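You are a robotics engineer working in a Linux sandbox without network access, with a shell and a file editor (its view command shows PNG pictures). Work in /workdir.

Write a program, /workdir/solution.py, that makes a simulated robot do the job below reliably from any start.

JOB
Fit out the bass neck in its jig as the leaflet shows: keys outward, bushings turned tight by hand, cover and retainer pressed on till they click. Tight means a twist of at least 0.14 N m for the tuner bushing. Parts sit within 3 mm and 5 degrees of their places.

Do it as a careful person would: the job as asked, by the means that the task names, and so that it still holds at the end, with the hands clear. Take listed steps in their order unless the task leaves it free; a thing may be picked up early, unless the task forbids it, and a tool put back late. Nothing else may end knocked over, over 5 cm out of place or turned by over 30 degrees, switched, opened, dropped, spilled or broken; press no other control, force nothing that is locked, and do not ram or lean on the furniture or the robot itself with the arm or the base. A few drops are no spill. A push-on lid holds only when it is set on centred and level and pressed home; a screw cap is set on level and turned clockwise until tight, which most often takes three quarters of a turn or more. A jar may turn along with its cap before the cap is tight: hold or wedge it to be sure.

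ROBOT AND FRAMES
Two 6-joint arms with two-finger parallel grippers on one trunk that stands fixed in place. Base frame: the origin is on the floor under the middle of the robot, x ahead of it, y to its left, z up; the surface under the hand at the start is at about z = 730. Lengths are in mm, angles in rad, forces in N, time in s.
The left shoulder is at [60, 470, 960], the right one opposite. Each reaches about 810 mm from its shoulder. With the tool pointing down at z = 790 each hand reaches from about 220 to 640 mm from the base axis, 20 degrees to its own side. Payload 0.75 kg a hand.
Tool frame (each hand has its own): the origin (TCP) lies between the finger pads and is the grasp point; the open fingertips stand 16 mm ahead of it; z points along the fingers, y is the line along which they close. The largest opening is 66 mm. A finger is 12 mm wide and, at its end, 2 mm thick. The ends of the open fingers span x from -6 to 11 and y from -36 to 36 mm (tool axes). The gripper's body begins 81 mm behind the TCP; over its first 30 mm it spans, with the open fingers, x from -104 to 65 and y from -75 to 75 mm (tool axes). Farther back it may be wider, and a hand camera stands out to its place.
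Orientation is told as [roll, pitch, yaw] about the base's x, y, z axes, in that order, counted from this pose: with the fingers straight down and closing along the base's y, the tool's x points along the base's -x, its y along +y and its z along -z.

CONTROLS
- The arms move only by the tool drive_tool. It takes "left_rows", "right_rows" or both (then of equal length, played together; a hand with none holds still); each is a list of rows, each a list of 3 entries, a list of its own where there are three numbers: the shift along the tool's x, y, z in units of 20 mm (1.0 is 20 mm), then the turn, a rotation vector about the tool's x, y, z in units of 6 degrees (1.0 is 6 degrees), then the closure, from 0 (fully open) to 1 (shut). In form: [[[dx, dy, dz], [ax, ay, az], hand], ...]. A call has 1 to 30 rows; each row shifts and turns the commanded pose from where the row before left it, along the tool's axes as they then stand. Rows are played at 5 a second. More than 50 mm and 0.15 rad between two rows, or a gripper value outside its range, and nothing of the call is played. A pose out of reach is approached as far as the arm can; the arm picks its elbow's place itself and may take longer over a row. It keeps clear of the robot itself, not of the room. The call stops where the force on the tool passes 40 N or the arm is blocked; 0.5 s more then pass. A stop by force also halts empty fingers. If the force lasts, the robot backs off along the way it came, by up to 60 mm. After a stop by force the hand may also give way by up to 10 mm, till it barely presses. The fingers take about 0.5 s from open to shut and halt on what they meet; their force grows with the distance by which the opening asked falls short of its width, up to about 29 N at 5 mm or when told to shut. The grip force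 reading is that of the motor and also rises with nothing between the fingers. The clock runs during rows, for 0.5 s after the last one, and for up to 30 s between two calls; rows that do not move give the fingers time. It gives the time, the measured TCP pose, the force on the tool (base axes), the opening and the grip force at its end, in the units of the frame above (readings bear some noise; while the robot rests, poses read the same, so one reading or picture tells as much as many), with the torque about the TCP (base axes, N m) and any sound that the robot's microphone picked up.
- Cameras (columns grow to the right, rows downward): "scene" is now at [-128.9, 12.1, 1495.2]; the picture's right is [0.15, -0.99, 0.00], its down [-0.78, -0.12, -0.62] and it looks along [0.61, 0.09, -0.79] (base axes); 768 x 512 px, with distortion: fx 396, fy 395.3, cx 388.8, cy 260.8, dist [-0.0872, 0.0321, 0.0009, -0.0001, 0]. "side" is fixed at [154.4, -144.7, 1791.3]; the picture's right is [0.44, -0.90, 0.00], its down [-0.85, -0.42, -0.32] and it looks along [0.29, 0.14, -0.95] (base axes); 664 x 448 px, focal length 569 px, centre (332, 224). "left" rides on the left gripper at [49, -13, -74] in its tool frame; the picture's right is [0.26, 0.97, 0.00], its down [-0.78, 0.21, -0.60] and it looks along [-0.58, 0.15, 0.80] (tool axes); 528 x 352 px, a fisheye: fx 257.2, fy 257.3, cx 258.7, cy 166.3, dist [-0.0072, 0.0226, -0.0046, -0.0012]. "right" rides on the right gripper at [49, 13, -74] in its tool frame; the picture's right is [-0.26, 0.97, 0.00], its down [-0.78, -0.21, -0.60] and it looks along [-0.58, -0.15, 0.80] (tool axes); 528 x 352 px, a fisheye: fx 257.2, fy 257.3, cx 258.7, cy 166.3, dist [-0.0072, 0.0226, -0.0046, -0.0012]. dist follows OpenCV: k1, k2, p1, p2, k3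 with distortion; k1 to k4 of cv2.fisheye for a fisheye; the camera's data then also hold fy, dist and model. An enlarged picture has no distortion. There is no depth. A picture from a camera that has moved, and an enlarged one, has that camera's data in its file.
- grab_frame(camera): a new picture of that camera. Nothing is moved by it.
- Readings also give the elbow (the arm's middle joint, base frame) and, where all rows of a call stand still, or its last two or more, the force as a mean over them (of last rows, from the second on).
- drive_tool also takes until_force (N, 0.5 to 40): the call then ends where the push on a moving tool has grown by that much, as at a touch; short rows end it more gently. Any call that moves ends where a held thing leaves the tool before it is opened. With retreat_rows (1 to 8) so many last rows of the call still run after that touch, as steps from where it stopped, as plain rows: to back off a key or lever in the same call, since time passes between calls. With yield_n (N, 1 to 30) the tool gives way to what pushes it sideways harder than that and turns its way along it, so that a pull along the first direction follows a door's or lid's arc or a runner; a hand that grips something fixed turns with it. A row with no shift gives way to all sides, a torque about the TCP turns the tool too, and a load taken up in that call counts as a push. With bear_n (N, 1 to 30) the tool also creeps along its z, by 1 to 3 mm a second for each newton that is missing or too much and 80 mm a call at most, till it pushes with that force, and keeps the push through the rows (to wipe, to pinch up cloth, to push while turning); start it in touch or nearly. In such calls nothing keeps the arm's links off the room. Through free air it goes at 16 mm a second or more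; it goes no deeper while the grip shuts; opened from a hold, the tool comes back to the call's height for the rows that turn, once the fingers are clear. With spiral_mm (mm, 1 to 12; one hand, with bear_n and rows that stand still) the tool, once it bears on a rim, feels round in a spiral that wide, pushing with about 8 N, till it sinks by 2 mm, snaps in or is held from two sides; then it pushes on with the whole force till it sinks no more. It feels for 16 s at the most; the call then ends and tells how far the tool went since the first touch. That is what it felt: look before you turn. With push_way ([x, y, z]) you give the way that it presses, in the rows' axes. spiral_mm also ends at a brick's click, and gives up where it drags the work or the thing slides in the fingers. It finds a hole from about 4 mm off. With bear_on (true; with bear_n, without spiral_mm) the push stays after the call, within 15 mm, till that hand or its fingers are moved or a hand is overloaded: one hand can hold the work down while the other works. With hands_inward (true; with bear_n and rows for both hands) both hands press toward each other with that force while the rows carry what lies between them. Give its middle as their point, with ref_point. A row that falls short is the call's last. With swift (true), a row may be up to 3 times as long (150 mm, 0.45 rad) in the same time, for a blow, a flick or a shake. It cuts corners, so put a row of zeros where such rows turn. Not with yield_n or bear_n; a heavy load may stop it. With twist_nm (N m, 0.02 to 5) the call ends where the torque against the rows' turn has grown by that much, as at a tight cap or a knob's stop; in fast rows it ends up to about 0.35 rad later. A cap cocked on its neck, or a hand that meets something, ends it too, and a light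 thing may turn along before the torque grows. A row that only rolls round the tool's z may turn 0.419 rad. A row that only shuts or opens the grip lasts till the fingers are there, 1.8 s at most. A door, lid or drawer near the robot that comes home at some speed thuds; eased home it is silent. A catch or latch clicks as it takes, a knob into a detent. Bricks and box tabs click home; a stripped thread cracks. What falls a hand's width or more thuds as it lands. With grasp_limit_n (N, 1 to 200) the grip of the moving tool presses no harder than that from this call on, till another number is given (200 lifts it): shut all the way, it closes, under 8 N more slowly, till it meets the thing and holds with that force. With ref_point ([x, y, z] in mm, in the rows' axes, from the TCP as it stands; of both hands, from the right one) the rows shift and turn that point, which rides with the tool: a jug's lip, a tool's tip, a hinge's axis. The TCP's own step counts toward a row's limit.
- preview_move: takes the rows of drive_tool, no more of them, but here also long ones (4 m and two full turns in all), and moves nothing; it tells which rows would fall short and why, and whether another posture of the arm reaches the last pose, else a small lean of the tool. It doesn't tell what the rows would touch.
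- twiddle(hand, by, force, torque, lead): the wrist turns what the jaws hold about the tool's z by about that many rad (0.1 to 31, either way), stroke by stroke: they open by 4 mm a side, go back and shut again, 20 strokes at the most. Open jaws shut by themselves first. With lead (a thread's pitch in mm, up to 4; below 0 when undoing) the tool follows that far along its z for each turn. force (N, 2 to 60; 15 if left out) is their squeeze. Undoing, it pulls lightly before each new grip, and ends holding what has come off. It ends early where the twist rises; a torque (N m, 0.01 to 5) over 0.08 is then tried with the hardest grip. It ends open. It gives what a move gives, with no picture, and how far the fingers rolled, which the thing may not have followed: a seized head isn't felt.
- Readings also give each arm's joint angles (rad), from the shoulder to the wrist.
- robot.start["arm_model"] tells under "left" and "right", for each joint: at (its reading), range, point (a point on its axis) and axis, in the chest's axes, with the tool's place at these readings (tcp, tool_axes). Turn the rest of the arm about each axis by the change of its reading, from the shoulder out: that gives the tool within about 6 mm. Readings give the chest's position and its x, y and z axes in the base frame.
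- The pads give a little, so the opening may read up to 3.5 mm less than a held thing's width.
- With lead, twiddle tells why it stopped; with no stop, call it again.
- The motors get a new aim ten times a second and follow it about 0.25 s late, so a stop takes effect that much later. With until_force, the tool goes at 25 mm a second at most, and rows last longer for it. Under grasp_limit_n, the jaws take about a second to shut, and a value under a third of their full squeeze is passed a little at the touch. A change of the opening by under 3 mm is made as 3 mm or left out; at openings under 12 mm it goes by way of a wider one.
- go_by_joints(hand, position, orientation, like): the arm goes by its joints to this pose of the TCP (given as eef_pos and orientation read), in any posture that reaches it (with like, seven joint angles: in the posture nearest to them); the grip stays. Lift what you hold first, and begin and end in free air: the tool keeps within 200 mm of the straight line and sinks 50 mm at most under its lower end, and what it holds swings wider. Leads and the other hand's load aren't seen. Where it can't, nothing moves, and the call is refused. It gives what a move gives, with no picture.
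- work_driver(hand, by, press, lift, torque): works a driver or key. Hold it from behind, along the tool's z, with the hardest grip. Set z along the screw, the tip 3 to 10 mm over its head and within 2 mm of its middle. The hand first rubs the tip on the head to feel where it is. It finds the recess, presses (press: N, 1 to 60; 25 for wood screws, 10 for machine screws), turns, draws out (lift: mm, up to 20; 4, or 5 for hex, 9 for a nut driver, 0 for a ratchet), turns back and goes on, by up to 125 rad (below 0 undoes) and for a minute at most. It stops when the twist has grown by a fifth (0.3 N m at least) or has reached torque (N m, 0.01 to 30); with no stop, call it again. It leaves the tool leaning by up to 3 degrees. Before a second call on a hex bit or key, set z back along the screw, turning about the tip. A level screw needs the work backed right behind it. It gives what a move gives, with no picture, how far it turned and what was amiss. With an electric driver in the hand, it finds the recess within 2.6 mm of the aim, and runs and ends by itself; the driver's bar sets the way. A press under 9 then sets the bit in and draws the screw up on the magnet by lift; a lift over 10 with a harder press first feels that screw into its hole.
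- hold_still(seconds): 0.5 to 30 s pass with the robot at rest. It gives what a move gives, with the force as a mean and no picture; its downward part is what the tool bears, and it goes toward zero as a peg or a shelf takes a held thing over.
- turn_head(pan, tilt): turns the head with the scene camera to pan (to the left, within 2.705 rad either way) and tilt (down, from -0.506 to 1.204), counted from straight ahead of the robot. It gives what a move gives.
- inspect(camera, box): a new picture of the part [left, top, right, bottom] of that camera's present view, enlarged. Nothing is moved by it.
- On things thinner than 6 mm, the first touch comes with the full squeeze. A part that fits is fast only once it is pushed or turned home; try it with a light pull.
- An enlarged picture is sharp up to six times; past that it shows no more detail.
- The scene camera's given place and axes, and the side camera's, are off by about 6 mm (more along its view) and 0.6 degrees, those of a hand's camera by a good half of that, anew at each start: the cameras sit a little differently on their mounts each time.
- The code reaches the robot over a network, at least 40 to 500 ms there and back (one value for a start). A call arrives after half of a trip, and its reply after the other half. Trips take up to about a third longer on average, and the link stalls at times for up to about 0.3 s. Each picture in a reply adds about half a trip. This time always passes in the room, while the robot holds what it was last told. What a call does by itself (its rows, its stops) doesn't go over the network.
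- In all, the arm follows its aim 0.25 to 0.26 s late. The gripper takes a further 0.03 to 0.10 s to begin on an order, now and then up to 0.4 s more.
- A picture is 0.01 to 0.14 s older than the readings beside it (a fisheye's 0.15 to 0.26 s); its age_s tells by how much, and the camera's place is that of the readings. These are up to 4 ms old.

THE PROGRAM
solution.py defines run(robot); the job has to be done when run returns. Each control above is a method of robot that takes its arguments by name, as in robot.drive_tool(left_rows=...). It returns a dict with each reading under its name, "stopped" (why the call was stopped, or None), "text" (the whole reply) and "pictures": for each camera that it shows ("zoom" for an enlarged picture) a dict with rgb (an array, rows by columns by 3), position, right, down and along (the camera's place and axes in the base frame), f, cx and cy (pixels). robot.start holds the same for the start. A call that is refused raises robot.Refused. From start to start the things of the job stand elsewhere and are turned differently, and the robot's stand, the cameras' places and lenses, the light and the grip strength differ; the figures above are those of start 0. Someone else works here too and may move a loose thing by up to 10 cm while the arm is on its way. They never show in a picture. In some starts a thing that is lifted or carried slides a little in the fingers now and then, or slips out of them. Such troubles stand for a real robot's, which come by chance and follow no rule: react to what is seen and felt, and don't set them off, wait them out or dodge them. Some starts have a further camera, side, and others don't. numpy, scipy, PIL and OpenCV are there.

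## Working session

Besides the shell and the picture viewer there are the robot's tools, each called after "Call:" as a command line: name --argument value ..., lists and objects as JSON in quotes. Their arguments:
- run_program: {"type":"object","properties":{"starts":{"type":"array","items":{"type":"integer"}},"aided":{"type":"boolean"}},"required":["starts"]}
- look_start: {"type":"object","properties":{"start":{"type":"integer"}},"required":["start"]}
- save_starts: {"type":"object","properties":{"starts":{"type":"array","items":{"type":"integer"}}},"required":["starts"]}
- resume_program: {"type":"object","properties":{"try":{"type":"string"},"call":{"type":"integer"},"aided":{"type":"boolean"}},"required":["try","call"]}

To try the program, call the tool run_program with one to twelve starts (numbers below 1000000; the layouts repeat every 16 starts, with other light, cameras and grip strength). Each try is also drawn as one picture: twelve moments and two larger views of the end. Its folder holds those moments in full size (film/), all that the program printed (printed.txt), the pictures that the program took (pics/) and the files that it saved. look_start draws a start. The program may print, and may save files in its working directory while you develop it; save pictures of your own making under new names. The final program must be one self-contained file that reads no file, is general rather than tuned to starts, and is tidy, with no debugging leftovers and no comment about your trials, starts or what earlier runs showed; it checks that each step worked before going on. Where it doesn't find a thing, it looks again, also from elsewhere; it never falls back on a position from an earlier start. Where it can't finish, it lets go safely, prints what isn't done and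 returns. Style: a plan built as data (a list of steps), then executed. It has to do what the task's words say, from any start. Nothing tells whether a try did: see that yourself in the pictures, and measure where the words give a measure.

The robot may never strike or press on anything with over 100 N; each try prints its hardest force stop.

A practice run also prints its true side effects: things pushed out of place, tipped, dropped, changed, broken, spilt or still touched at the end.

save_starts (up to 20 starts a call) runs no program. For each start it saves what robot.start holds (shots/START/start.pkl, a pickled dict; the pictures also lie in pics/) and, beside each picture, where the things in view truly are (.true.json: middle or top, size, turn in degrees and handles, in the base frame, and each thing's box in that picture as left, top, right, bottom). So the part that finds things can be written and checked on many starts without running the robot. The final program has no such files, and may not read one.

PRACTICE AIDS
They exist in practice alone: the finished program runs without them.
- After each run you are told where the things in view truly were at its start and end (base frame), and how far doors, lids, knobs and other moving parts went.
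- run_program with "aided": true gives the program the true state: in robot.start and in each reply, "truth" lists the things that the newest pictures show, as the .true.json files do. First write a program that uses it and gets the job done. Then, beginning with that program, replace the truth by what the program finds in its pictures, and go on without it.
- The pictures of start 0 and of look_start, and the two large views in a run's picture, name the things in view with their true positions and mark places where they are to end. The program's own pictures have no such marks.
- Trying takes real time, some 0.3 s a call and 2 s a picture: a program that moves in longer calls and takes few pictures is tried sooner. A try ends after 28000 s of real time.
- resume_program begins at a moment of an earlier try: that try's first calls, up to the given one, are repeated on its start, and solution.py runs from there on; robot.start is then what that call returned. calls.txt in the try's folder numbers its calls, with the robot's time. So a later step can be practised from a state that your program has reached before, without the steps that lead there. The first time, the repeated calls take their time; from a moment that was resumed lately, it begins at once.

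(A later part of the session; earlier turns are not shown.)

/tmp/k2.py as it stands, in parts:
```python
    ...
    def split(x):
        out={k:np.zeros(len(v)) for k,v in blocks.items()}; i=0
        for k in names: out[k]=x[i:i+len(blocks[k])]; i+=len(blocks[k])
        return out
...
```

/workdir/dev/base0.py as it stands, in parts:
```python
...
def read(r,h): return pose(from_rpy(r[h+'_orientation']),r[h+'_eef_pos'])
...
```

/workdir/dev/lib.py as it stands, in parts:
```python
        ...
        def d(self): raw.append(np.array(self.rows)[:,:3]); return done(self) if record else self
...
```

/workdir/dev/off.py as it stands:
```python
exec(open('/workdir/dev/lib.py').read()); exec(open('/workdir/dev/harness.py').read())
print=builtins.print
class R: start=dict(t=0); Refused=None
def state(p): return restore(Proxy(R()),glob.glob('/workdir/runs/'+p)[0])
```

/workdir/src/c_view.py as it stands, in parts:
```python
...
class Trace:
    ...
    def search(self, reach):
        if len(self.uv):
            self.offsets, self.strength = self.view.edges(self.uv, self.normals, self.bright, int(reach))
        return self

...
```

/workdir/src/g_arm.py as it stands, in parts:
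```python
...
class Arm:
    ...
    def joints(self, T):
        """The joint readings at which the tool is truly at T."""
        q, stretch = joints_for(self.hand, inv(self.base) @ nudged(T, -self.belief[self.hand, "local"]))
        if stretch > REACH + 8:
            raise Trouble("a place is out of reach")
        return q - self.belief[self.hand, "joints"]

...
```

View /tmp/a.png

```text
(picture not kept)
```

```bash
cd /workdir; dev/lf 061_start444 1030 1400 170 | grep -v "look [lr]" | head -150
```

```text
[1030] push [0.86 0.24 1.41] F [-6.8 -2.9 -0.2] w 34.3 Mz 0.05
[1031] push [0.54 -0.39 -0.02] F [4.6 2.7 -0.5] w 18.2 Mz 0.03
[1032] push [-0.63 0.42 -0.53] F [-4.3 -1.3 -1.4] w 34.0 Mz 0.02
[1033] push [0.01 -0.24 0.19] F [0.6 0.5 -2.4] w 18.2 Mz -0.01
[1034] push [-0.8 -0.72 -0.53] F [-6. -2.4 -0.1] w 34.3 Mz 0.00
[1035] push [0.24 -0.26 0.12] F [-4.4 -1.8 -0.3] w 18.4 Mz -0.01
[1036] push [0.17 -0.57 -0.32] F [-4. -0.9 -1.] w 34.3 Mz -0.01
[1037] push [0.35 -0.34 -0.25] F [-2.7 -2.9 -0.6] w 18.2 Mz -0.00
[1038] push [-0.32 0.7 -0.02] F [-6. -2.2 -0.2] w 34.3 Mz -0.01
[1039] push [0.61 -0.34 0.16] F [1.8 0.8 -0.2] w 18.2 Mz 0.09
[1040] push [-0.12 0.27 -0.75] F [-1.4 -1.5 -0.9] w 34.0 Mz -0.01
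[1041] push [0.54 -0.21 -0.27] F [0. 0. -3.4] w 18.2 Mz 0.06
[1042] push [0.69 0.17 -0.22] F [-1.5 -0.1 -0.4] w 34.3 Mz -0.01
[1043] push [-0.36 -1.45 1.33] F [-6. -1.4 0.4] w 18.4 Mz -0.10 STOP
[1044] push [0.66 0.45 -0.51] F [-4.9 -2.6 -0.3] w 18.2 Mz 0.17
[1045] push [0.28 -0.08 -0.54] F [0.9 -0.9 0.1] w 18.2 Mz 0.20
[1046] push [0.34 -0.07 -0.03] F [-3.1 -1.4 0.9] w 18.2 Mz 0.16
[1047] push [0.05 -0.17 0.17] F [-7.1 -3.9 0.2] w 18.4 Mz 0.26
[1048] push [-0.31 0.25 1.2] F [-7.7 -4.3 -1.] w 18.4 Mz 0.31
[1049] push [0.97 0.45 -1.01] F [-2.1 -3.3 -3.8] w 18.9 Mz 0.30
[1050] grip 34 -> 33.8 0.1
#### step 17 turn bushing 5 tight call 1052 t 2417.6
[1057] examine bushing [86. -427. 0.] -> 'bushing',([83.5,-432.3,10.9]),([-0. ,1. ,-0.04]),-158)] ['bushing:0.59/335'] calls 5
[1057] t=2427.0 plan bushing right final=False from [83. -432. 11.] to [4. -308. 11.] tilt -34 -20 st [399,449] w=18.9 d=2.0 poor=False
[1063] push [-0.16 0.83 1.91] F [-1. 0.1 0.9] w 26.0 Mz -0.02
[1064] grip 0 -> 18.2 23.6
[1070] grip 27 -> 27.1 0.1
[1073] examine bushing [-0. -300. 0.] -> 'bushing',([8.2,-303.5,9.5]),([-0. ,1. ,-0.01]),-154)] ['bushing:0.61/159 d[0.08 -0.21 0.01 | -0.1 -0.0 -1.6]'] ca
[1073] t=2466.8 plan bushing right final=False from [8. -303. 10.] to [-2. -292. 11.] tilt -36 -20 st [367,429] w=18.9 d=2.0 poor=False
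[1079] push [-1.13 0.05 2.71] F [-9.5 -3.8 10.5] w 26.7 Mz 0.03
[1085] push [-0.08 0.85 4.57] F [-2.5 -2.2 1.6] w 26.0 Mz -0.04
[1089] push [0.9 1.29 5.6] F [-2.7 -2.7 2.6] w 26.0 Mz -0.07
[1093] push [1.15 1.23 5.44] F [-3.1 -2.6 1.6] w 26.0 Mz 0.04
Could not turn bushing 5 tight: the fingers do not get round the bushing.
!! at call 1094
[1095] grip 38 -> 38.0 0.1
#### step 17 turn bushing 5 tight call 1096 t 2509.4
[1096] t=2509.4 plan bushing right final=False from [8. -303. 9.] to [-0. -251. 11.] tilt 31 10 st [557,442] w=18.9 d=2.0 poor=False
[1102] push [1.05 0.69 1.53] F [9.2 7.3 3.5] w 28.8 Mz 0.02
[1103] grip 0 -> 18.2 23.5
[1109] grip 27 -> 27.1 0.0
[1114] examine bushing [1. -260. 0.] -> 'bushing',([-4. ,-251. ,9.6]),([0.,1.,0.]),0)] ['bushing:0.51/286'] calls 4
[1114] t=2549.6 plan bushing right final=False from [-4. -251. 10.] to [-2. -292. 11.] tilt -32 -10 st [407,454] w=18.9 d=2.0 poor=False
[1119] push [-0.41 -0.21 1.99] F [-4.5 -1.2 4.2] w 29.2 Mz 0.10
[1120] grip 0 -> 18.2 24.2
[1126] grip 27 -> 27.1 0.1
[1129] examine bushing [-1. -299. 0.] -> [] ['bushing:0.57/94!'] calls 2
[1135] examine bushing [7. -307. 0.] -> 'bushing',([2.1,-289. ,9.6]),([-0.01,1. ,-0.01]),14)] ['bushing:0.57/477 d[0.48 -0.22 -0.02 | -0.0 -0.0 -1.7]'] cal
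[1135] t=2591.6 plan bushing right final=False from [2. -289. 10.] to [4. -308. 11.] tilt -35 -20 st [384,449] w=18.9 d=2.0 poor=False
[1140] push [1.06 0.44 2.51] F [-4.7 -1.7 4.4] w 26.0 Mz 0.03
[1145] push [-1.47 -1.12 3.7] F [-9.6 -5.3 8.8] w 26.7 Mz 0.11
[1150] push [-0.83 -0.85 4.62] F [-13. -7.1 12.2] w 26.9 Mz 0.16
[1154] push [-0.09 -1.01 4.32] F [-9.5 -5.4 7.7] w 26.7 Mz 0.09
Could not turn bushing 5 tight: the fingers do not get round the bushing.
!! at call 1155
[1156] grip 38 -> 38.0 0.0
#### step 17 turn bushing 5 tight call 1157 t 2637.0
[1157] t=2637.0 plan bushing right final=False from [2. -289. 10.] to [-0. -211. 11.] tilt -4 -30 st [453,422] w=21.5 d=3.5 poor=False
[1163] push [0.56 0.45 -0.27] F [-2.6 -1.1 0.2] w 42.1 Mz -0.00
[1164] grip 0 -> 20.9 23.9
[1170] grip 30 -> 29.2 0.0
[1175] examine bushing [2. -220. 0.] -> 'bushing',([6.8,-211.6,9.7]),([0.,1.,0.]),1)] ['bushing:0.59/402'] calls 4
[1175] t=2672.4 plan bushing right final=False from [7. -212. 10.] to [-2. -292. 11.] tilt -31 -5 st [426,448] w=18.9 d=2.0 poor=False
[1181] push [0.03 0.53 2.67] F [-3.6 -1.5 1.7] w 34.0 Mz 0.04
[1187] push [-1.2 0.62 3.57] F [-6.9 -4.6 8.1] w 34.3 Mz 0.07
[1191] push [0.46 1.84 4.97] F [-2.8 -3.2 1.9] w 33.8 Mz -0.03
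[1195] push [1.19 0.93 4.73] F [-1.4 -1.2 2.5] w 33.8 Mz -0.00
[1196] grip 0 -> 18.2 24.4
[1202] grip 27 -> 27.1 0.0
[1207] examine bushing [1. -299. 0.] -> 'bushing',([2.5,-289.9,9.7]),([-0.,1.,0.]),15)] ['bushing:0.60/385'] calls 4
[1207] t=2735.8 plan bushing right final=False from [2. -290. 10.] to [8. -302. 11.] tilt -10 -31 st [439,496] w=21.5 d=3.5 poor=False
[1214] push [1.54 0.77 -0.06] F [2.5 0.5 -1.3] w 42.1 Mz 0.00
[1215] grip 0 -> 20.9 23.8
[1222] grip 30 -> 28.3 0.0
[1227] examine bushing [1. -301. 0.] -> 'bushing',([11.8,-307.7,9.6]),([0. ,1. ,0.01]),-103)] ['bushing:0.58/283'] calls 4
[1227] t=2789.4 plan bushing right final=False from [12. -308. 10.] to [-2. -292. 11.] tilt -30 -5 st [399,448] w=18.9 d=2.0 poor=False
[1233] push [0.13 -2.05 2.49] F [-1.3 -0.2 0.4] w 34.0 Mz 0.03
[1234] grip 0 -> 18.2 23.7
[1240] grip 27 -> 27.1 0.1
[1245] examine bushing [3. -301. 0.] -> 'bushing',([-5.2,-293.4,9.8]),([-0. ,1. ,0.01]),15)] ['bushing:0.62/279'] calls 4
[1245] t=2832.8 plan bushing right final=False from [-5. -293. 10.] to [2. -292. 11.] tilt 20 36 st [427,479] w=21.5 d=3.5 poor=False
[1252] push [-0.3 -0.09 -0.2] F [0.5 0. -0.5] w 42.1 Mz -0.04
[1253] grip 0 -> 20.9 23.5
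[1259] grip 30 -> 28.3 0.1
[1264] examine bushing [2. -300. 0.] -> 'bushing',([-0.6,-289.9,9.7]),([-0.,1.,0.]),-16)] ['bushing:0.49/312'] calls 4
[1264] t=2872.9 plan bushing right final=False from [-1. -290. 10.] to [-0. -291. 11.] tilt -30 0 st [373,441] w=18.9 d=2.0 poor=False
[1271] push [-1.69 -0.66 1.67] F [-5.9 -4.9 5.9] w 33.8 Mz 0.14
[1272] grip 0 -> 18.2 23.7
[1278] grip 27 -> 27.1 0.1
[1283] examine bushing [0. -300. 0.] -> 'bushing',([-4.5,-291.3,9.6]),([-0. ,1. ,0.01]),-1)] ['bushing:0.54/367'] calls 4
[1283] t=2914.0 plan bushing right final=False from [-4. -291. 10.] to [-0. -171. 11.] tilt 41 30 st [488,447] w=18.9 d=2.0 poor=False
[1290] push [4.2 -2.74 3.4] F [5. -2.3 8.8] w 24.8 Mz 0.02
[1294] push [5.41 -2.62 3.36] F [6.9 -2.4 10.2] w 24.8 Mz -0.01
[1299] push [5.46 -2.8 3.74] F [3.8 -1.5 11.3] w 25.1 Mz -0.01
[1302] push [3.52 -1.91 3.62] F [5.1 -2.3 9.2] w 25.1 Mz 0.01
Could not turn bushing 5 tight: the fingers do not get round the bushing.
!! at call 1303
[1304] grip 38 -> 38.0 0.0
#### step 17 turn bushing 5 tight call 1305 t 2959.6
[1305] t=2959.6 plan bushing right final=True from [-5. -291. 10.] to [168. -200. 34.] tilt -41 60 st [311,528] w=18.9 d=2.0 poor=False
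[1312] push [-0.01 -1.04 4.02] F [-2.6 -1.2 6.2] w 26.5 Mz -0.00
[1314] t=2980.0 plan bushing right final=False from [-6. -285. 10.] to [-0. -251. 11.] tilt 31 10 st [528,442] w=18.9 d=2.0 poor=False
Could not turn bushing 5 tight: a bushing is not where it was seen.
!! at call 1316
[1317] grip 40 -> 39.1 0.0
[1320] examine bushing [-6. -294. 0.] -> 'bushing',([-2.8,-288.7,5.4]),([-0. ,0.95,0.33]),-3)] ['bushing:0.58/348'] calls 2
#### step 17 turn bushing 5 tight call 1320 t 2998.9
[1320] t=2998.9 plan bushing right final=True from [-3. -289. 5.] to [168. -200. 34.] tilt -33 50 st [473,505] w=18.9 d=2.0 poor=False
[1326] push [1.37 0.11 2.16] F [-2.5 -2. -0.2] w 26.0 Mz 0.02
[1327] grip 0 -> 18.2 24.0
[1337] push [0.81 0.28 3.06] F [1.5 1. 1.2] w 18.2 Mz -0.01
[1338] push [0.88 -0.72 1.28] F [1.41 0.7 0.88] w 18.2 Mz 0.01
[1339] push [0.32 -1.15 -1.1] F [-2. -2.3 0.3] w 18.2 Mz 0.05
[1343] grip 27 -> 27.1 0.0
spanner right tilt 30 from 60 to 0 stretch [551,535,551]
[1350] push [0.98 -0.35 1.27] F [-0.1 1.7 3.6] w 34.3 Mz 0.01
[1351] grip 24 -> 24.6 0.8
[1352] push [-0.3 2.46 0.58] F [5.73 5.15 4.24] w 24.4 Mz 0.03
[1353] grip 34 -> 34.5 0.3
[1358] push [-0.07 -0.62 0.5] F [2.6 1.6 -4.] w 18.2 Mz 0.00
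[1359] push [-1.18 -0.23 0.92] F [-2. -0.5 -0.6] w 34.3 Mz 0.03
[1360] push [1.27 -0.23 -0.13] F [0.8 2.1 -2.2] w 18.2 Mz -0.02
[1361] push [1.12 -0.55 1.03] F [0.6 -0.3 0.] w 34.3 Mz 0.02
[1362] push [1.37 -0.66 0.37] F [4.4 2.6 -1.4] w 18.2 Mz 0.01
[1363] push [-0.38 -0.32 -1.39] F [-2.3 -1.6 -1.2] w 34.0 Mz -0.03
[1364] push [1.32 -0.29 0.55] F [-3.6 -2.4 -1.3] w 18.4 Mz 0.01
[1365] push [1.08 0.74 2.09] F [3.8 1.7 -0.5] w 34.3 Mz -0.02
[1367] push [0.99 -0.1 -0.82] F [0.1 0.8 -0.2] w 18.2 Mz -0.00
[1368] push [-0.48 -0.1 -0.42] F [-5.6 -2.3 -0.1] w 34.3 Mz 0.03
[1369] push [1.11 -0.7 0.5] F [-1.9 -3.2 -4.5] w 18.2 Mz -0.01
[1370] push [-0.1 0.3 0.28] F [-6.1 -3.4 0.2] w 34.3 Mz 0.01
[1371] push [1.69 -0.48 0.02] F [-1. -0.7 -0.2] w 18.2 Mz 0.04
[1372] push [0.5 0.29 -0.63] F [-0.3 0.3 -0.5] w 34.3 Mz -0.00
[1373] push [0.86 -0.26 -0.03] F [0.1 0. -1.6] w 18.2 Mz 0.04
[1374] push [1.08 -0.12 3.08] F [-5.9 -3.6 1.1] w 34.3 Mz -0.02
[1377] push [1.12 -0.56 0.08] F [-4.3 -4.4 -3.5] w 17.9 Mz 0.03
[1378] push [-1.37 -0.71 -2.04] F [-5.4 -1.8 -1.4] w 34.0 Mz -0.02
[1379] push [0.89 -0.74 0.54] F [-4.4 -3.6 -2.9] w 18.2 Mz -0.05
[1380] push [-0.09 -0.35 0.86] F [-1.3 -1.1 -1.] w 34.3 Mz 0.00
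[1381] push [1.21 -0.43 0.06] F [-1.3 -2.3 -1.2] w 18.2 Mz 0.02
[1382] push [1.02 0.33 0.87] F [4.5 2.3 -0.1] w 34.0 Mz 0.02
[1383] push [0.76 -0.74 0.22] F [-1.3 -1.1 -2.4] w 17.9 Mz -0.01
[1384] push [-0.8 0.19 -1.06] F [-2.3 -0.1 -0.5] w 34.0 Mz 0.01
[1385] push [0.71 -0.56 0.54] F [-3.8 -3.2 -3.2] w 18.2 Mz 0.01
[1386] push [0.63 -0.74 -0.22] F [2.5 1.6 -0.6] w 34.3 Mz -0.01
[1387] push [0.82 -0.64 0.39] F [2.1 0.6 -4.5] w 18.2 Mz -0.02
[1388] push [0.5 0.48 1.88] F [2.4 1.2 0.] w 34.3 Mz 0.00
[1390] push [0.42 -0.51 0.02] F [3.9 1.3 -4.2] w 18.2 Mz -0.04
[1391] push [-0.32 0.65 0.07] F [-2.5 -1.4 0.] w 34.3 Mz -0.01
[1392] push [1.29 -0.46 0.61] F [-3.4 -4.2 -3.1] w 18.2 Mz -0.02
```

```bash
cd /workdir; cat > /tmp/j.py <<'E'
exec(open('/workdir/dev/off.py').read())
run,a,b=sys.argv[1],int(sys.argv[2]),int(sys.argv[3])
f=open(f'/workdir/runs/{run}/joints.pkl','rb')
np.set_printoptions(precision=1,suppress=True,linewidth=220)
while True:
    try: d=pickle.load(f)
    except EOFError: break
    if a<=d['call']<=b:
        p=d['path'][-1]; print(d['call'],d['by'][:6],'q',np.round(d['q'],2).tolist(),'q-want',(d['q']-p)*1000,'aim-q',(d['aim']-d['q'])*1000,'trim',d['trim']*1000,'F',d['F'])
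E
python3 /tmp/j.py 061_start444 1076 1094; dev/lg 061_start444 1073 1094
```

```text
1076 settle q [0.79, 0.52, 2.08, -1.39, 0.52, 0.03] q-want [-1.9 -0.5  4.7 -6.6  3.6  4.1] aim-q [  1.9 -20.3  -8.2   5.6  -2.4  -4.1] trim [ 0.  0. -0. -0. -0.  0.] F [-2.  -2.5  0.6]
1077 settle q [0.79, 0.52, 2.08, -1.39, 0.52, 0.04] q-want [-1.8  1.6  0.6 -8.2 -0.7 10.1] aim-q [  3.  -22.1  -6.9  11.1  -0.2 -12.5] trim [ 1.1  0.3 -2.8  3.9 -2.1 -2.4] F [1.  0.8 0. ]
1079 pick q [0.79, 0.57, 2.05, -1.42, 0.51, 0.06] q-want [ 3.4 -8.8  5.4  3.2  4.  -5.4] aim-q [ -1.6 -12.8 -11.8   2.7  -4.5  -0.7] trim [ 1.8 -0.3 -3.   6.9 -1.8 -6.1] F [-9.5 -3.8 10.5]
1080 move q [0.8, 0.52, 2.08, -1.38, 0.52, 0.02] q-want [ 1.5 -0.1 -2.6  8.3 -3.4 -4. ] aim-q [  0.1 -20.9  -3.6  -3.    2.9  -1.6] trim [ 1.7 -0.3 -2.7  6.3 -1.7 -5.6] F [ 0.5  1.  -2. ]
1082 settle q [0.79, 0.52, 2.08, -1.39, 0.51, 0.02] q-want [-0.9 -4.   3.9  4.   1.  -5.3] aim-q [  2.4 -17.   -9.9   0.7  -1.3   0.3] trim [ 1.5 -0.3 -2.5  5.7 -1.5 -5. ] F [-1.5 -3.2  0. ]
1083 settle q [0.79, 0.52, 2.08, -1.39, 0.51, 0.03] q-want [ 2.1  0.3 -0.2  5.6 -0.9 -2.1] aim-q [ -0.1 -18.9  -8.   -3.3   0.    0.2] trim [ 2.   2.1 -4.7  3.2 -2.1 -1.8] F [-1.4 -2.1 -0.3]
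1084 settle q [0.79, 0.52, 2.08, -1.39, 0.51, 0.03] q-want [-0.  -0.4 -2.1  1.2 -1.6 -3.3] aim-q [  1.2 -18.3  -6.   -1.    1.1   2.2] trim [ 1.2  2.  -4.6  1.1 -1.7 -1.1] F [-0.7 -1.2 -0.6]
1085 pick q [0.79, 0.57, 2.05, -1.44, 0.51, 0.07] q-want [  2.8 -12.6   5.3  -2.7   2.8  -0.2] aim-q [ -1.6  -6.7 -12.7   2.6  -2.8   0. ] trim [ 1.2  2.1 -4.   0.8 -1.3 -0.2] F [-2.5 -2.2  1.6]
1086 move q [0.79, 0.52, 2.08, -1.4, 0.51, 0.03] q-want [-3.9  1.4 -2.8  5.8 -4.5 -7.9] aim-q [  4.9 -20.2  -4.3  -6.    4.6   7.7] trim [ 1.1  1.9 -3.6  0.7 -1.1 -0.2] F [ 0.9 -0.4 -1.2]
1088 settle q [0.79, 0.52, 2.08, -1.4, 0.51, 0.03] q-want [-0.5  3.  -2.8  2.   0.7 -5. ] aim-q [  1.4 -22.   -3.9  -2.3  -0.5   4.9] trim [ 1.   1.7 -3.2  0.6 -1.  -0.1] F [-1.   0.6 -0.5]
1089 pick q [0.78, 0.56, 2.05, -1.44, 0.5, 0.08] q-want [  1.  -14.5   2.8   2.4   0.9  -1.4] aim-q [ 0.3 -6.8 -7.8 -3.8 -1.   4.2] trim [ 1.2 -0.1 -1.6 -0.5 -1.4  2.8] F [-2.7 -2.7  2.6]
1090 move q [0.79, 0.52, 2.08, -1.42, 0.5, 0.05] q-want [ -1.6   3.1  -4.  -15.   -5.2  12.7] aim-q [  2.7 -23.9  -0.9  13.5   5.1 -10.2] trim [ 1.1 -0.1 -1.4 -0.5 -1.3  2.5] F [ 0.6  2.4 -2.3]
1092 settle q [0.79, 0.52, 2.09, -1.4, 0.51, 0.03] q-want [-2.  -2.9  3.3 -5.7 -3.1  0.4] aim-q [  3.  -17.8  -8.1   4.4   3.1   2. ] trim [ 1.  -0.1 -1.3 -0.4 -1.2  2.3] F [-1.4 -0.9  0. ]
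1093 pick q [0.79, 0.56, 2.05, -1.44, 0.51, 0.08] q-want [  2.5 -12.4   0.9   2.7   5.9  -4.2] aim-q [-0.3 -7.1 -7.5 -0.7 -3.9  6.2] trim [ 2.2  1.7 -3.2  2.9  0.7  2. ] F [-3.1 -2.6  1.6]
1094 move q [0.79, 0.51, 2.08, -1.42, 0.52, 0.06] q-want [ 2.1 -0.3 -4.4 -8.   1.6 13.9] aim-q [ -0.1 -18.9  -2.    9.7   0.2 -12. ] trim [ 1.9  1.5 -2.9  2.6  0.6  1.8] F [ 0.7  1.2 -0.6]
[1073] look r kit:0.89/596
[1073] examine bushing [-0. -300. 0.] -> [('bushing', ([8.2, -303.5, 9.5]), 'up', ([-0. , 1. , -0.01]), -154)] ['bushing:0.61/159 d[0.08 -0.21 0.01 | -0.1 -0.0 -1.6]'] ca
[1073] t=2466.8 plan bushing right final=False from [8. -303. 10.] to [-2. -292. 11.] tilt -36 -20 st [367, 429] w=18.9 d=2.0 poor=False cpu 1.5
[1075] look r bushing:0.57/296
[1077] settle 2x [0.57 -0.6 -0.48]
[1078] look r bushing:0.60/352
[1079] push [-1.13 0.05 2.71] F [-9.5 -3.8 10.5] w 26.7 Mz 0.03
[1080] move [-0.37 1.64 1.03] F [0.5 1. -2.]
[1081] look r bushing:0.57/329
[1084] settle 3x [0.5 0.91 0.5]
[1085] push [-0.08 0.85 4.57] F [-2.5 -2.2 1.6] w 26.0 Mz -0.04
[1086] move [0.85 -0.21 0.48] F [0.9 -0.4 -1.2]
[1087] look r bushing:0.56/325
[1088] settle 1x [0.45 0.06 -0.68]
[1089] push [0.9 1.29 5.6] F [-2.7 -2.7 2.6] w 26.0 Mz -0.07
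[1090] move [1.9 1.72 0.98] F [0.6 2.4 -2.3]
[1091] look r bushing:0.61/301
[1092] settle 1x [0.1 -0.53 0.59]
[1093] push [1.15 1.23 5.44] F [-3.1 -2.6 1.6] w 26.0 Mz 0.04
[1094] move [1.53 2.14 2.62] F [0.7 1.2 -0.6]
Could not turn bushing 5 tight: the fingers do not get round the bushing.
!! at call 1094
```

```bash
cd /workdir; dev/lf 061_start444 0 75 200 | grep -v "look [lr]" | head -40; echo; dev/lf 061_start437 58 84 200; echo; dev/lf 061_start437 868 975 200
```

```text
#### step 0 find the jig,the neck and the parts call 0 t 0.0
[29] grip 66 -> 66.0 0.0
[45] grip 66 -> 66.0 0.0
[62] t=107.0 survey
tuner 254*@(245,109,0) 245*@(245,47,0) 232*@(244,216,-0) 221*@(334,212,0) 198*@(292,337,2)
washer 155*@(72,6,8) 151*@(72,230,8) 148*@(72,174,8) 146*@(72,118,8) 146*@(72,62,8)
bushing 242*@(31,-378,-0) 208*@(136,-455,-0) 191*@(233,-342,-0) 178*@(152,-392,-0) 172*@(196,-448,-0)
nut 223*@(-23,-421,-0)
cover 78*@(14,-503,-10)
retainer 90*@(43,-449,0)
#### step 1 clear the jig call 62 t 107.0
[64] examine bushing [233. -342. 0.] -> 'bushing',([233.5,-342. ,0.2]),([0.01,0.01,1.]),1)] ['bushing:0.76/491'] calls 2
[64] t=110.4 plan bushing right final=True from [233. -342. 0.] to [98. -385. 0.] tilt 31 30 st [543,435] w=18.9 d=2.0 poor=False
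[69] push [0.44 0.5 -0.29] F [1.9 0.7 -0.2] w 39.1 Mz -0.01
[70] grip 0 -> 18.2 23.5

[62] t=116.3 survey
tuner 284*@(245,109,0) 261*@(245,47,0) 255*@(245,171,0) 251*@(245,233,0) 206*@(280,335,1)
washer 174*@(72,6,8) 172*@(72,62,8) 162*@(72,174,8) 157*@(72,230,8) 153*@(72,118,8)
bushing 216*@(159,-421,-0) 215*@(60,-372,-0) 199*@(108,-448,-0) 198*@(225,-402,-0) 179*@(196,-448,-0)
nut 212*@(14,-360,-0)
cover 88*@(-28,-493,-4)
retainer 70*@(76,-441,-0)
#### step 1 clear the jig call 62 t 116.3
#### step 2 set tuner 1 in its pocket,key outward call 62 t 116.3
[66] examine tuner [245. 47. 0.] -> 'tuner',([223.9,54.5,0.4]),([-0.,0.,1.]),0)] ['tuner:0.69/754'] calls 4
[66] t=126.8 plan tuner left final=False from [224. 55. 0.] to [44. -59. 0.] tilt 25 25 st [538,504] w=9.2 d=8 poor=False
[68] look l tuner:0.73/1054
[72] look l tuner:0.07/986!
[73] push [0.02 -0.33 0.28] F [-1.7 0.1 0.5] w 29.0 Mz -0.03
[74] grip 0 -> 0.0 24.8
Could not set tuner 1 in its pocket,key outward: the fingers did not close on the tuner.
!! at call 74
[75] grip 12 -> 12.0 0.1
[80] examine tuner [245. 48. -0.] -> 'tuner',([249.6,37.8,0.]),([-0.,-0.,1.]),1)] ['tuner:0.63/658'] calls 4
#### step 2 set tuner 1 in its pocket,key outward call 80 t 161.7
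[80] t=161.7 plan tuner left final=False from [250. 38. 0.] to [45. -93. 0.] tilt 30 30 st [552,521] w=9.2 d=8 poor=False
[82] look l tuner:0.70/1013

[868] look r kit:0.84/283 neck:0.84/797 nut:0.74/372 d[-0.37 0.02 0.20 | 0.1 1.3 -0.0]
[872] look r kit:0.82/246 neck:0.83/777 nut:0.76/380
[874] push [1.3 0.31 0.91] F [4.3 5.1 6.4] w 3.9 Mz -0.02
[875] push [0.22 0.23 0.94] F [0.31 0.45 3.05] w 3.9 Mz 0.06
[876] push [0.2 0.33 0.9] F [5. 6.7 4.5] w 3.9 Mz 0.03
[877] push [-0.06 0.18 0.43] F [1.3 0.7 2.5] w 3.9 Mz 0.01
[878] look r kit:0.80/217 neck:0.85/781 nut:0.79/365
[879] grip 13 -> 12.9 0.0
[881] look r kit:0.81/322 neck:0.82/884 nut:0.82/682 d[0.02 0.45 0.79 | 3.5 -0.2 0.1]
#### step 19 press the cover on call 881 t 2226.9
[885] examine cover [-28. -493. -4.] -> 'cover',([-30.4,-489.3,0.3]),([0.06,-0. ,1.]),54)] ['cover:0.63/368'] calls 4
[885] t=2240.3 plan cover right final=True from [-30. -489. 0.] to [146. -163. 36.] tilt 3 0 st [244,559] w=30.8 d=2.7 poor=False
[887] look r kit:0.96/431 cover:0.77/486
[891] look r kit:0.94/330 cover:0.77/542
[892] push [0.18 -0.24 0.31] F [-0.9 0.3 -0.9] w 51.1 Mz -0.03
[893] grip 0 -> 30.4 7.8
[895] look r kit:0.96/338 cover:0.79/457 d[0.17 -0.40 0.66 | -4.1 2.5 0.2]
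[896] grip 0 -> 29.7 30.9
[898] look r kit:0.88/339 neck:0.81/785 cover:0.77/457 d[-1.65 0.29 -1.07 | -0.2 -4.5 -0.9]
[902] look r kit:0.92/356 neck:0.84/783 cover:0.77/456
[904] push [0.5 0.2 -1.1] F [6.3 6.6 7.9] w 29.7 Mz 0.01
[905] push [0.34 -0.13 0.4] F [4.3 3.5 2.3] w 29.7 Mz -0.03
[906] look r kit:0.92/331 neck:0.80/706 cover:0.75/459
[907] grip 39 -> 38.4 0.2
[909] look r kit:0.93/350 neck:0.77/750 cover:0.66/375 d[1.08 -0.00 4.97 | -0.6 -10.4 0.5]
Could not press the cover on: the cover is not in its hole.
!! at call 909
[910] grip 40 -> 38.6 0.0
#### step 19 press the cover on call 911 t 2299.8
[911] t=2299.8 plan cover right final=True from [147. -163. 41.] to [146. -162. 36.] tilt 25 15 st [494,520] w=30.8 d=2.7 poor=False
[913] look r neck:0.72/823 cover:0.84/519 d[-2.43 0.08 -1.03 | -0.1 4.8 -0.7]
[916] look r kit:0.89/282 neck:0.70/743 cover:0.82/522 d[0.20 -0.00 -0.45 | -0.1 1.7 -0.0]
[917] push [-0.08 0.3 3.75] F [0.9 0.2 1.3] w 41.6 Mz -0.03
[919] look r kit:0.88/267 neck:0.69/752 cover:0.79/515
[922] push [1.15 -0.79 4.61] F [-2.6 -2.6 3.1] w 41.4 Mz 0.02
[924] look r kit:0.84/274 neck:0.65/768 cover:0.79/531
[927] push [2.4 0.44 5.72] F [-2. -3.6 1.3] w 41.4 Mz 0.02
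[929] look r kit:0.87/287 neck:0.69/755 cover:0.78/522
[932] push [2.58 0.44 5.29] F [0.6 -0.5 3.3] w 41.2 Mz 0.05
Could not press the cover on: the fingers do not get round the cover.
!! at call 933
[934] grip 42 -> 41.6 0.1
#### step 19 press the cover on call 935 t 2347.2
[935] t=2347.2 plan cover right final=True from [145. -162. 39.] to [146. -162. 36.] tilt -17 -15 st [511,515] w=30.8 d=2.7 poor=False
[937] look r kit:0.87/365 neck:0.77/759 cover:0.79/474 d[0.53 -0.10 -0.69 | 0.3 0.4 0.1]
[941] look r kit:0.67/135 neck:0.73/761 cover:0.81/544
[942] push [0.84 -1.38 1.9] F [-4.9 -7.3 2.4] w 37.5 Mz -0.04
[943] push [1.15 -1.13 2.65] F [-4.26 -5.44 8.24] w 37.0 Mz 0.02
[944] grip 0 -> 30.4 9.5
[946] look r kit:0.87/284 neck:0.78/619 cover:0.81/464 d[0.03 -0.05 0.21 | 0.2 3.8 -0.6]
[947] grip 0 -> 29.7 31.2
[949] look r kit:0.73/138 neck:0.82/652 cover:0.80/440
[951] look r kit:0.73/127 neck:0.80/638 cover:0.79/441
[953] push [1.14 1.04 4.07] F [3.1 3. 6.2] w 29.7 Mz 0.02
[954] push [0.25 -0.45 -0.08] F [-0.42 -1.95 0.56] w 29.7 Mz -0.04
[955] push [-0.27 -0.7 1.03] F [-5.2 -6.9 0.8] w 29.7 Mz 0.02
[956] look r kit:0.76/123 neck:0.78/645 cover:0.84/443
[957] grip 39 -> 38.2 0.2
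[959] look r kit:0.87/399 neck:0.78/755 cover:0.80/465 d[0.25 -0.20 2.63 | 0.5 -0.2 0.1]
[967] push [-0.53 0.72 -0.16] F [2.42 2.49 6.62] w 0.0 Mz 0.04
[968] push [-0.53 0.61 -0.46] F [5.78 4.82 10.16] w 0.0 Mz -0.03
[969] push [-0.64 0.38 -0.59] F [6.87 5.24 14.51] w 0.0 Mz -0.08
[970] heard: snap
[970] push [-0.93 0.11 -1.75] F [9.95 8.2 16.81] w 0.0 Mz -0.04
[973] look r kit:0.93/169 neck:0.77/683 cover:0.82/509 d[0.26 -0.52 0.72 | -0.2 -0.2 0.3]
#### step 20 press the retainer on call 973 t 2424.5
[975] examine retainer [76. -441. -0.] -> 'retainer',([75.8,-440.9,-0.3]),([-0.,-0.,1.]),-3)] ['retainer:0.66/235'] calls 2
[975] t=2429.6 plan retainer right final=True from [76. -441. -0.] to [133. -200. 33.] tilt 5 5 st [354,510] w=16 d=3.0 poor=False
```

```bash
cd /workdir; dev/lg 061_start447 795 875 | cut -c1-200
```

```text
[796] look r kit:0.96/721 nut:0.77/716 d[-0.19 -0.18 0.03 | -1.8 1.3 0.0]
[797] settle 1x [-0.87 -0.29 0.35]
[798] look r kit:0.96/699 nut:0.75/804
[799] push [-0.07 -0.43 0.12] F [-1.6 -2.9 0.1] w 66.1 Mz -0.01
[800] grip 0 -> 44.4 8.2
[801] move [1.13 1.22 0.53] F [-0.7 -0.7 -0.5]
[802] look r kit:0.95/531 nut:0.75/776 d[-0.46 -0.91 -0.71 | -4.9 3.6 -0.3]
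[803] grip 0 -> 43.8 32.2
[805] look r kit:0.78/314 neck:0.77/910 nut:0.70/672
[807] settle 2x [-0.03 0.1 0.03]
[808] look r kit:0.72/274 neck:0.76/1015 nut:0.71/669
[809] move [-0.7 -0.24 1.38] F [-5.6 -5.6 -1.6]
[810] push [-1.84 0.89 -0.41] F [2.6 4. 5.] w 43.8 Mz -0.01
[811] push [-1.76 0.77 0.92] F [0.7 -0.5 5.6] w 43.8 Mz -0.03
[812] look r kit:0.69/233 neck:0.75/944 nut:0.70/669
[814] look r kit:0.74/323 neck:0.78/981 nut:0.69/671
[817] settle 3x [-0.55 -0.45 -1.]
[818] look r kit:0.70/245 neck:0.73/1005 nut:0.68/667
[819] move [1.16 -0.15 -0.32] F [4.1 5.1 -0.4]
[820] push [-1.72 0.68 -0.4] F [1. 2.6 4.6] w 43.8 Mz -0.04
[821] push [-1.64 0.69 0.6] F [4.5 6.1 5.9] w 43.8 Mz -0.04
[822] look r kit:0.71/229 neck:0.73/943 nut:0.70/669
[823] grip 53 -> 52.8 0.0
[824] move [-0.4 -1.26 -0.89] F [6.6 7.8 0.]
[825] look r kit:0.76/374 neck:0.75/1163 nut:0.76/605 d[-1.09 -0.01 1.97 | 0.0 -2.2 -0.0]
Could not set the nut in its slot: the nut does not sit right.
!! at call 825
[826] grip 53 -> 52.8 0.1
#### step 18 set the nut in its slot call 827 t 2003.6
#### step 19 press the cover on call 827 t 2003.6
[829] look r kit:0.94/184
[831] look r kit:0.93/273
[831] examine cover [-53. -501. -9.] -> [('cover', ([-51.1, -498.8, -6.7]), 'up', ([-0.28, -0.21, 0.94]), -150)] ['cover:0.57/362'] calls 4 cpu 6.9
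[831] t=2014.0 plan cover right final=True from [-51. -499. -7.] to [145. -162. 36.] tilt -21 -35 st [311, 566] w=30.8 d=2.7 poor=False cpu 0.1
[833] look r kit:0.84/128
[835] settle 2x [-0.4 0.04 -0.56]
[836] move [0.35 0.4 0.75] F [-0.1 1.7 -0.6]
[837] move [-0.79 -0.34 1.01] F [-1. -0.7 -2.1]
[839] look r kit:0.97/184
[841] look r kit:0.95/386
[841] examine cover [-52. -500. -10.] -> [('cover', ([-57.5, -513.7, -8.4]), 'up', ([-0.61, 0.01, 0.79]), -139)] ['cover:0.66/350 d[-0.13 0.06 -0.22 | -1.1 1.0 0.2]'] cal
[841] shove True
[841] t=2044.3 plan cover right final=False from [-57. -514. -8.] to [-0. -305. 8.] tilt -32 2 st [348, 445] w=30.8 d=2.7 poor=False cpu 3.2
[843] look r cover:0.84/494
[845] settle 2x [-0.18 -0.01 -0.31]
[846] look r cover:0.83/546
[847] push [-0.54 -0.44 -0.68] F [-0.2 -0.5 -0.7] w 51.1 Mz -0.00
[848] grip 0 -> 30.4 8.3
[849] move [0.68 0.22 0.21] F [-0.5 0.4 -0.9]
[850] look r cover:0.89/488
[851] grip 0 -> 29.7 32.4
[853] look r kit:0.98/412 cover:0.71/465 d[-0.07 -0.44 -0.56 | 1.4 -0.2 0.3]
[854] move [-1.16 0.04 1.02] F [-2.2 -1.6 -0.1]
[855] grip 39 -> 38.8 0.1
[856] move [-0.42 0.13 -0.19] F [-0.8 -2.5 -1.1]
[858] look r kit:0.87/541
[858] examine cover [-1. -300. 0.] -> [('cover', ([0.3, -308.3, 2.]), 'up', ([0.63, -0.01, 0.77]), 93)] ['cover:0.75/393'] calls 2 cpu 1.2
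[858] t=2091.5 plan cover right final=False from [0. -308. 2.] to [0. -220. 0.] tilt 14 -25 st [384, 443] w=30.8 d=2.7 poor=False cpu 2.1
[860] look r cover:0.77/392
[863] settle 3x [0.02 -1.3 -1.32]
[864] look r cover:0.78/413
[865] push [0.33 -0.41 1.06] F [0.3 -0.2 -0.1] w 50.8 Mz 0.02
[866] grip 0 -> 30.4 8.8
[867] move [0.84 0.77 1.61] F [1. 0.5 -0.9]
[868] look r cover:0.87/323
[869] grip 0 -> 29.7 31.6
[871] look r cover:0.68/457 d[-0.13 0.25 0.89 | 2.4 0.8 -0.3]
[872] move [0.68 1.37 2.52] F [0.3 -1.4 3.8]
[873] grip 39 -> 38.8 0.1
[874] move [0.24 0.47 -1.13] F [1.5 1.8 -1.2]
[875] look r cover:0.69/465 d[0.14 -0.83 0.01 | 0.0 -0.0 0.4]
[875] t=2127.2 plan cover left final=True from [1. -219. 0.] to [145. -162. 36.] tilt 20 20 st [482, 538] w=30.8 d=2.7 poor=False cpu 0.1
```

```bash
cd /workdir; python3 - <<'E'
import re,glob
for f in sorted(glob.glob('runs/061_*/log.txt')):
    L=open(f).read().split('#### step ')
    out=[]
    for s in L:
        if 'turn bushing' in s[:30]:
            sp=re.search(r'spanner (\w)\w+ tilt (\d+)',s)
            out.append(f"{s[:2]}:{sp[1]+sp[2] if sp else '-'}j{len(re.findall(r'grip 24 ',s))}"+('!' if 'Could not' in s else ''))
    print(f[14:17],*out)
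E
dev/lg 061_start447 490 590 | grep -vE "settle|\] move" | cut -c1-170 | head -90
```

```text
432 13:r0j4 14:r15j3 15:r20j1 16:r25j2 17:r25j2
435 13:r0j1 14:r0j1 15:r0j1 16:r0j1 17:r20j1
436 13:r20j0 14:r25j3 15:r25j1 16:r30j1 17:r35j1
437 13:r0j2 14:r0j1 15:r0j0 16:r0j2 17:r0j1
438 13:r0j1 14:r0j2 15:r15j2 16:r20j1 17:r25j1
439 13:r0j1 14:r0j3 15:r0j1 16:r20j1 17:r25j3
440 13:r15j1 14:r20j0 15:r25j2 16:r25j1 17:-j0! 17:-j0! 17:-j0! 17:-j0! 17:-j0! 17:-j0!
441 13:r0j0 14:r0j1 15:r0j1 16:r0j1 17:r0j1
444 13:r15j1 14:r20j8! 14:r20j3 15:r25j1 16:r25j1 17:-j0! 17:-j0! 17:-j0! 17:-j0! 17:r30j1
445 13:r0j1 14:r0j3 15:r15j0 16:r20j1 17:r25j1
446 13:r15j1 14:r20j1 15:r25j1 16:r25j4 17:r35j1
447 13:r0j1 14:r0j0 15:r20j8! 15:r20j2 16:r20j1 17:r30j1
[491] grip 27 -> 26.9 0.0
spanner right tilt 20 from 110 to -10 stretch [530, 492, 530]
[493] look r kit:0.95/325 neck:0.84/946 tuner:0.75/541 bushing:0.76/651 d[0.57 -0.42 2.31 | -0.1 0.2 -0.7]
[497] push [0.02 -0.43 1.19] F [-1.8 -4. 1.3] w 33.9 Mz -0.02
[498] grip 24 -> 24.1 0.0
[499] push [0.34 1.47 0.7] F [3.09 4.16 3.33] w 24.1 Mz -0.01
[500] grip 34 -> 33.9 0.1
[502] look r kit:0.90/492 neck:0.88/832 tuner:0.55/421 bushing:0.65/629 d[0.08 -0.55 3.99 | -0.2 0.4 -0.7]
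[505] push [0.14 0.14 1.37] F [0. -0.4 2.3] w 33.9 Mz 0.00
[506] grip 24 -> 24.8 0.3
[507] push [-1.08 -0.26 1.14] F [-1.22 -1.14 0.29] w 24.8 Mz 0.00
[508] grip 34 -> 33.9 0.1
[510] look r kit:0.95/333 neck:0.81/983 tuner:0.67/563 bushing:0.62/617 d[0.24 -0.24 3.17 | -0.4 0.2 -0.2]
[513] push [0.26 0.57 1.16] F [-1.3 -1.3 1.] w 33.9 Mz -0.03
[514] grip 24 -> 24.8 0.0
[515] push [-0.29 0.57 1.2] F [2.21 3.61 0.45] w 24.8 Mz -0.01
[516] grip 34 -> 33.9 0.1
[518] look r kit:0.90/491 neck:0.89/838 tuner:0.54/397! bushing:0.64/627 d[0.09 -0.50 4.05 | -0.1 0.3 0.7]
[522] push [-0.23 0.44 1.39] F [0.2 -0.6 3.7] w 33.6 Mz -0.01
[523] grip 24 -> 24.8 0.6
[524] push [0.17 0.63 1.09] F [0.11 0.46 1.02] w 24.8 Mz -0.04
[525] grip 34 -> 33.6 0.1
[527] look r kit:0.96/335 neck:0.81/953 tuner:0.65/559 bushing:0.70/624 d[0.13 -0.07 3.81 | -0.1 0.1 0.1]
[531] push [-0.5 -0.74 1.33] F [-1.6 -2.7 0.5] w 33.6 Mz 0.00
[532] grip 24 -> 24.8 0.1
[533] push [-1.42 0.87 0.81] F [-0.11 1.86 1.89] w 24.8 Mz -0.04
[534] grip 34 -> 33.9 0.4
[536] look r kit:0.89/512 neck:0.89/818 tuner:0.56/425 bushing:0.66/625 d[0.07 -0.44 4.00 | -0.2 0.3 -0.3]
[539] push [0.99 0.63 1.45] F [1.6 2.3 1.] w 33.9 Mz 0.04
[540] grip 24 -> 24.8 0.1
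[541] push [-0.12 1.23 1.56] F [2.06 3.01 1.3] w 24.8 Mz 0.00
[542] grip 34 -> 33.9 0.0
[544] look r kit:0.89/477 neck:0.89/832 tuner:0.55/398! bushing:0.65/618 d[0.10 -0.51 3.91 | -0.2 0.3 0.2]
[548] push [0.69 -0.64 1.32] F [-2.1 -2.7 3.2] w 33.6 Mz -0.00
[549] grip 24 -> 24.8 0.1
[550] push [-0.17 0.05 1.65] F [-2.83 -2.46 0.92] w 24.8 Mz 0.01
[551] grip 34 -> 33.6 0.1
[553] look r kit:0.95/336 neck:0.81/936 tuner:0.65/561 bushing:0.69/623 d[0.54 -0.16 3.64 | -0.1 0.1 0.3]
[556] push [1.04 0.21 1.1] F [1.8 2.9 6.3] w 33.9 Mz -0.03
[557] grip 24 -> 24.8 0.1
[558] push [-0.64 1.07 0.76] F [-0.33 1.09 1.84] w 24.8 Mz 0.01
[559] grip 34 -> 33.9 0.1
[561] look r kit:0.87/475 neck:0.90/832 tuner:0.55/400 bushing:0.64/627 d[0.08 -0.39 3.95 | -0.2 0.3 -0.4]
Could not turn bushing 3 tight: a bushing does not pass its washer.
!! at call 561
[562] grip 40 -> 39.9 0.2
#### step 15 turn bushing 3 tight call 563 t 1306.0
spanner right tilt 20 from 110 to -10 stretch [530, 492, 530]
[564] look r kit:0.93/203 neck:0.83/977 tuner:0.52/185! bushing:0.72/589 d[0.02 -0.25 3.70 | -0.1 0.2 0.2]
[568] push [0.57 0.46 1.29] F [-1. -0.3 3.2] w 33.6 Mz 0.03
[569] grip 24 -> 24.5 0.2
[570] push [-1.13 -0.26 1.75] F [-1.68 -1.76 0.65] w 24.5 Mz -0.02
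[571] grip 34 -> 33.6 0.0
[573] look r kit:0.95/339 neck:0.83/985 tuner:0.68/552 bushing:0.64/646 d[0.12 -0.29 2.95 | -0.6 0.1 -1.8]
[577] push [-0.6 -0.36 1.19] F [0.5 -0.6 2.7] w 33.6 Mz -0.01
[578] grip 24 -> 24.5 0.1
[579] push [-1.83 -1.24 1.46] F [-4.07 -3.75 0.29] w 24.5 Mz -0.07
[580] grip 34 -> 33.6 0.0
[582] look r kit:0.96/344 neck:0.83/943 tuner:0.68/563 bushing:0.71/589 d[0.24 -0.27 -2.49 | -0.0 -0.0 0.7]
[585] push [0.87 -1.37 -0.04] F [1.3 -3.4 -4.3] w 18.2 Mz 0.02
[586] push [-1.15 0.3 0.24] F [-1.1 -1.1 -0.7] w 33.9 Mz -0.03
[587] push [1.03 -1.11 0.28] F [-3.4 -8. -4.6] w 18.2 Mz 0.02
[588] push [-0.12 0.38 1.96] F [-4.2 -3.8 -0.3] w 33.9 Mz -0.02
[590] push [1.27 -1.42 -0.52] F [-1.6 -6. -6.2] w 18.2 Mz 0.09
```

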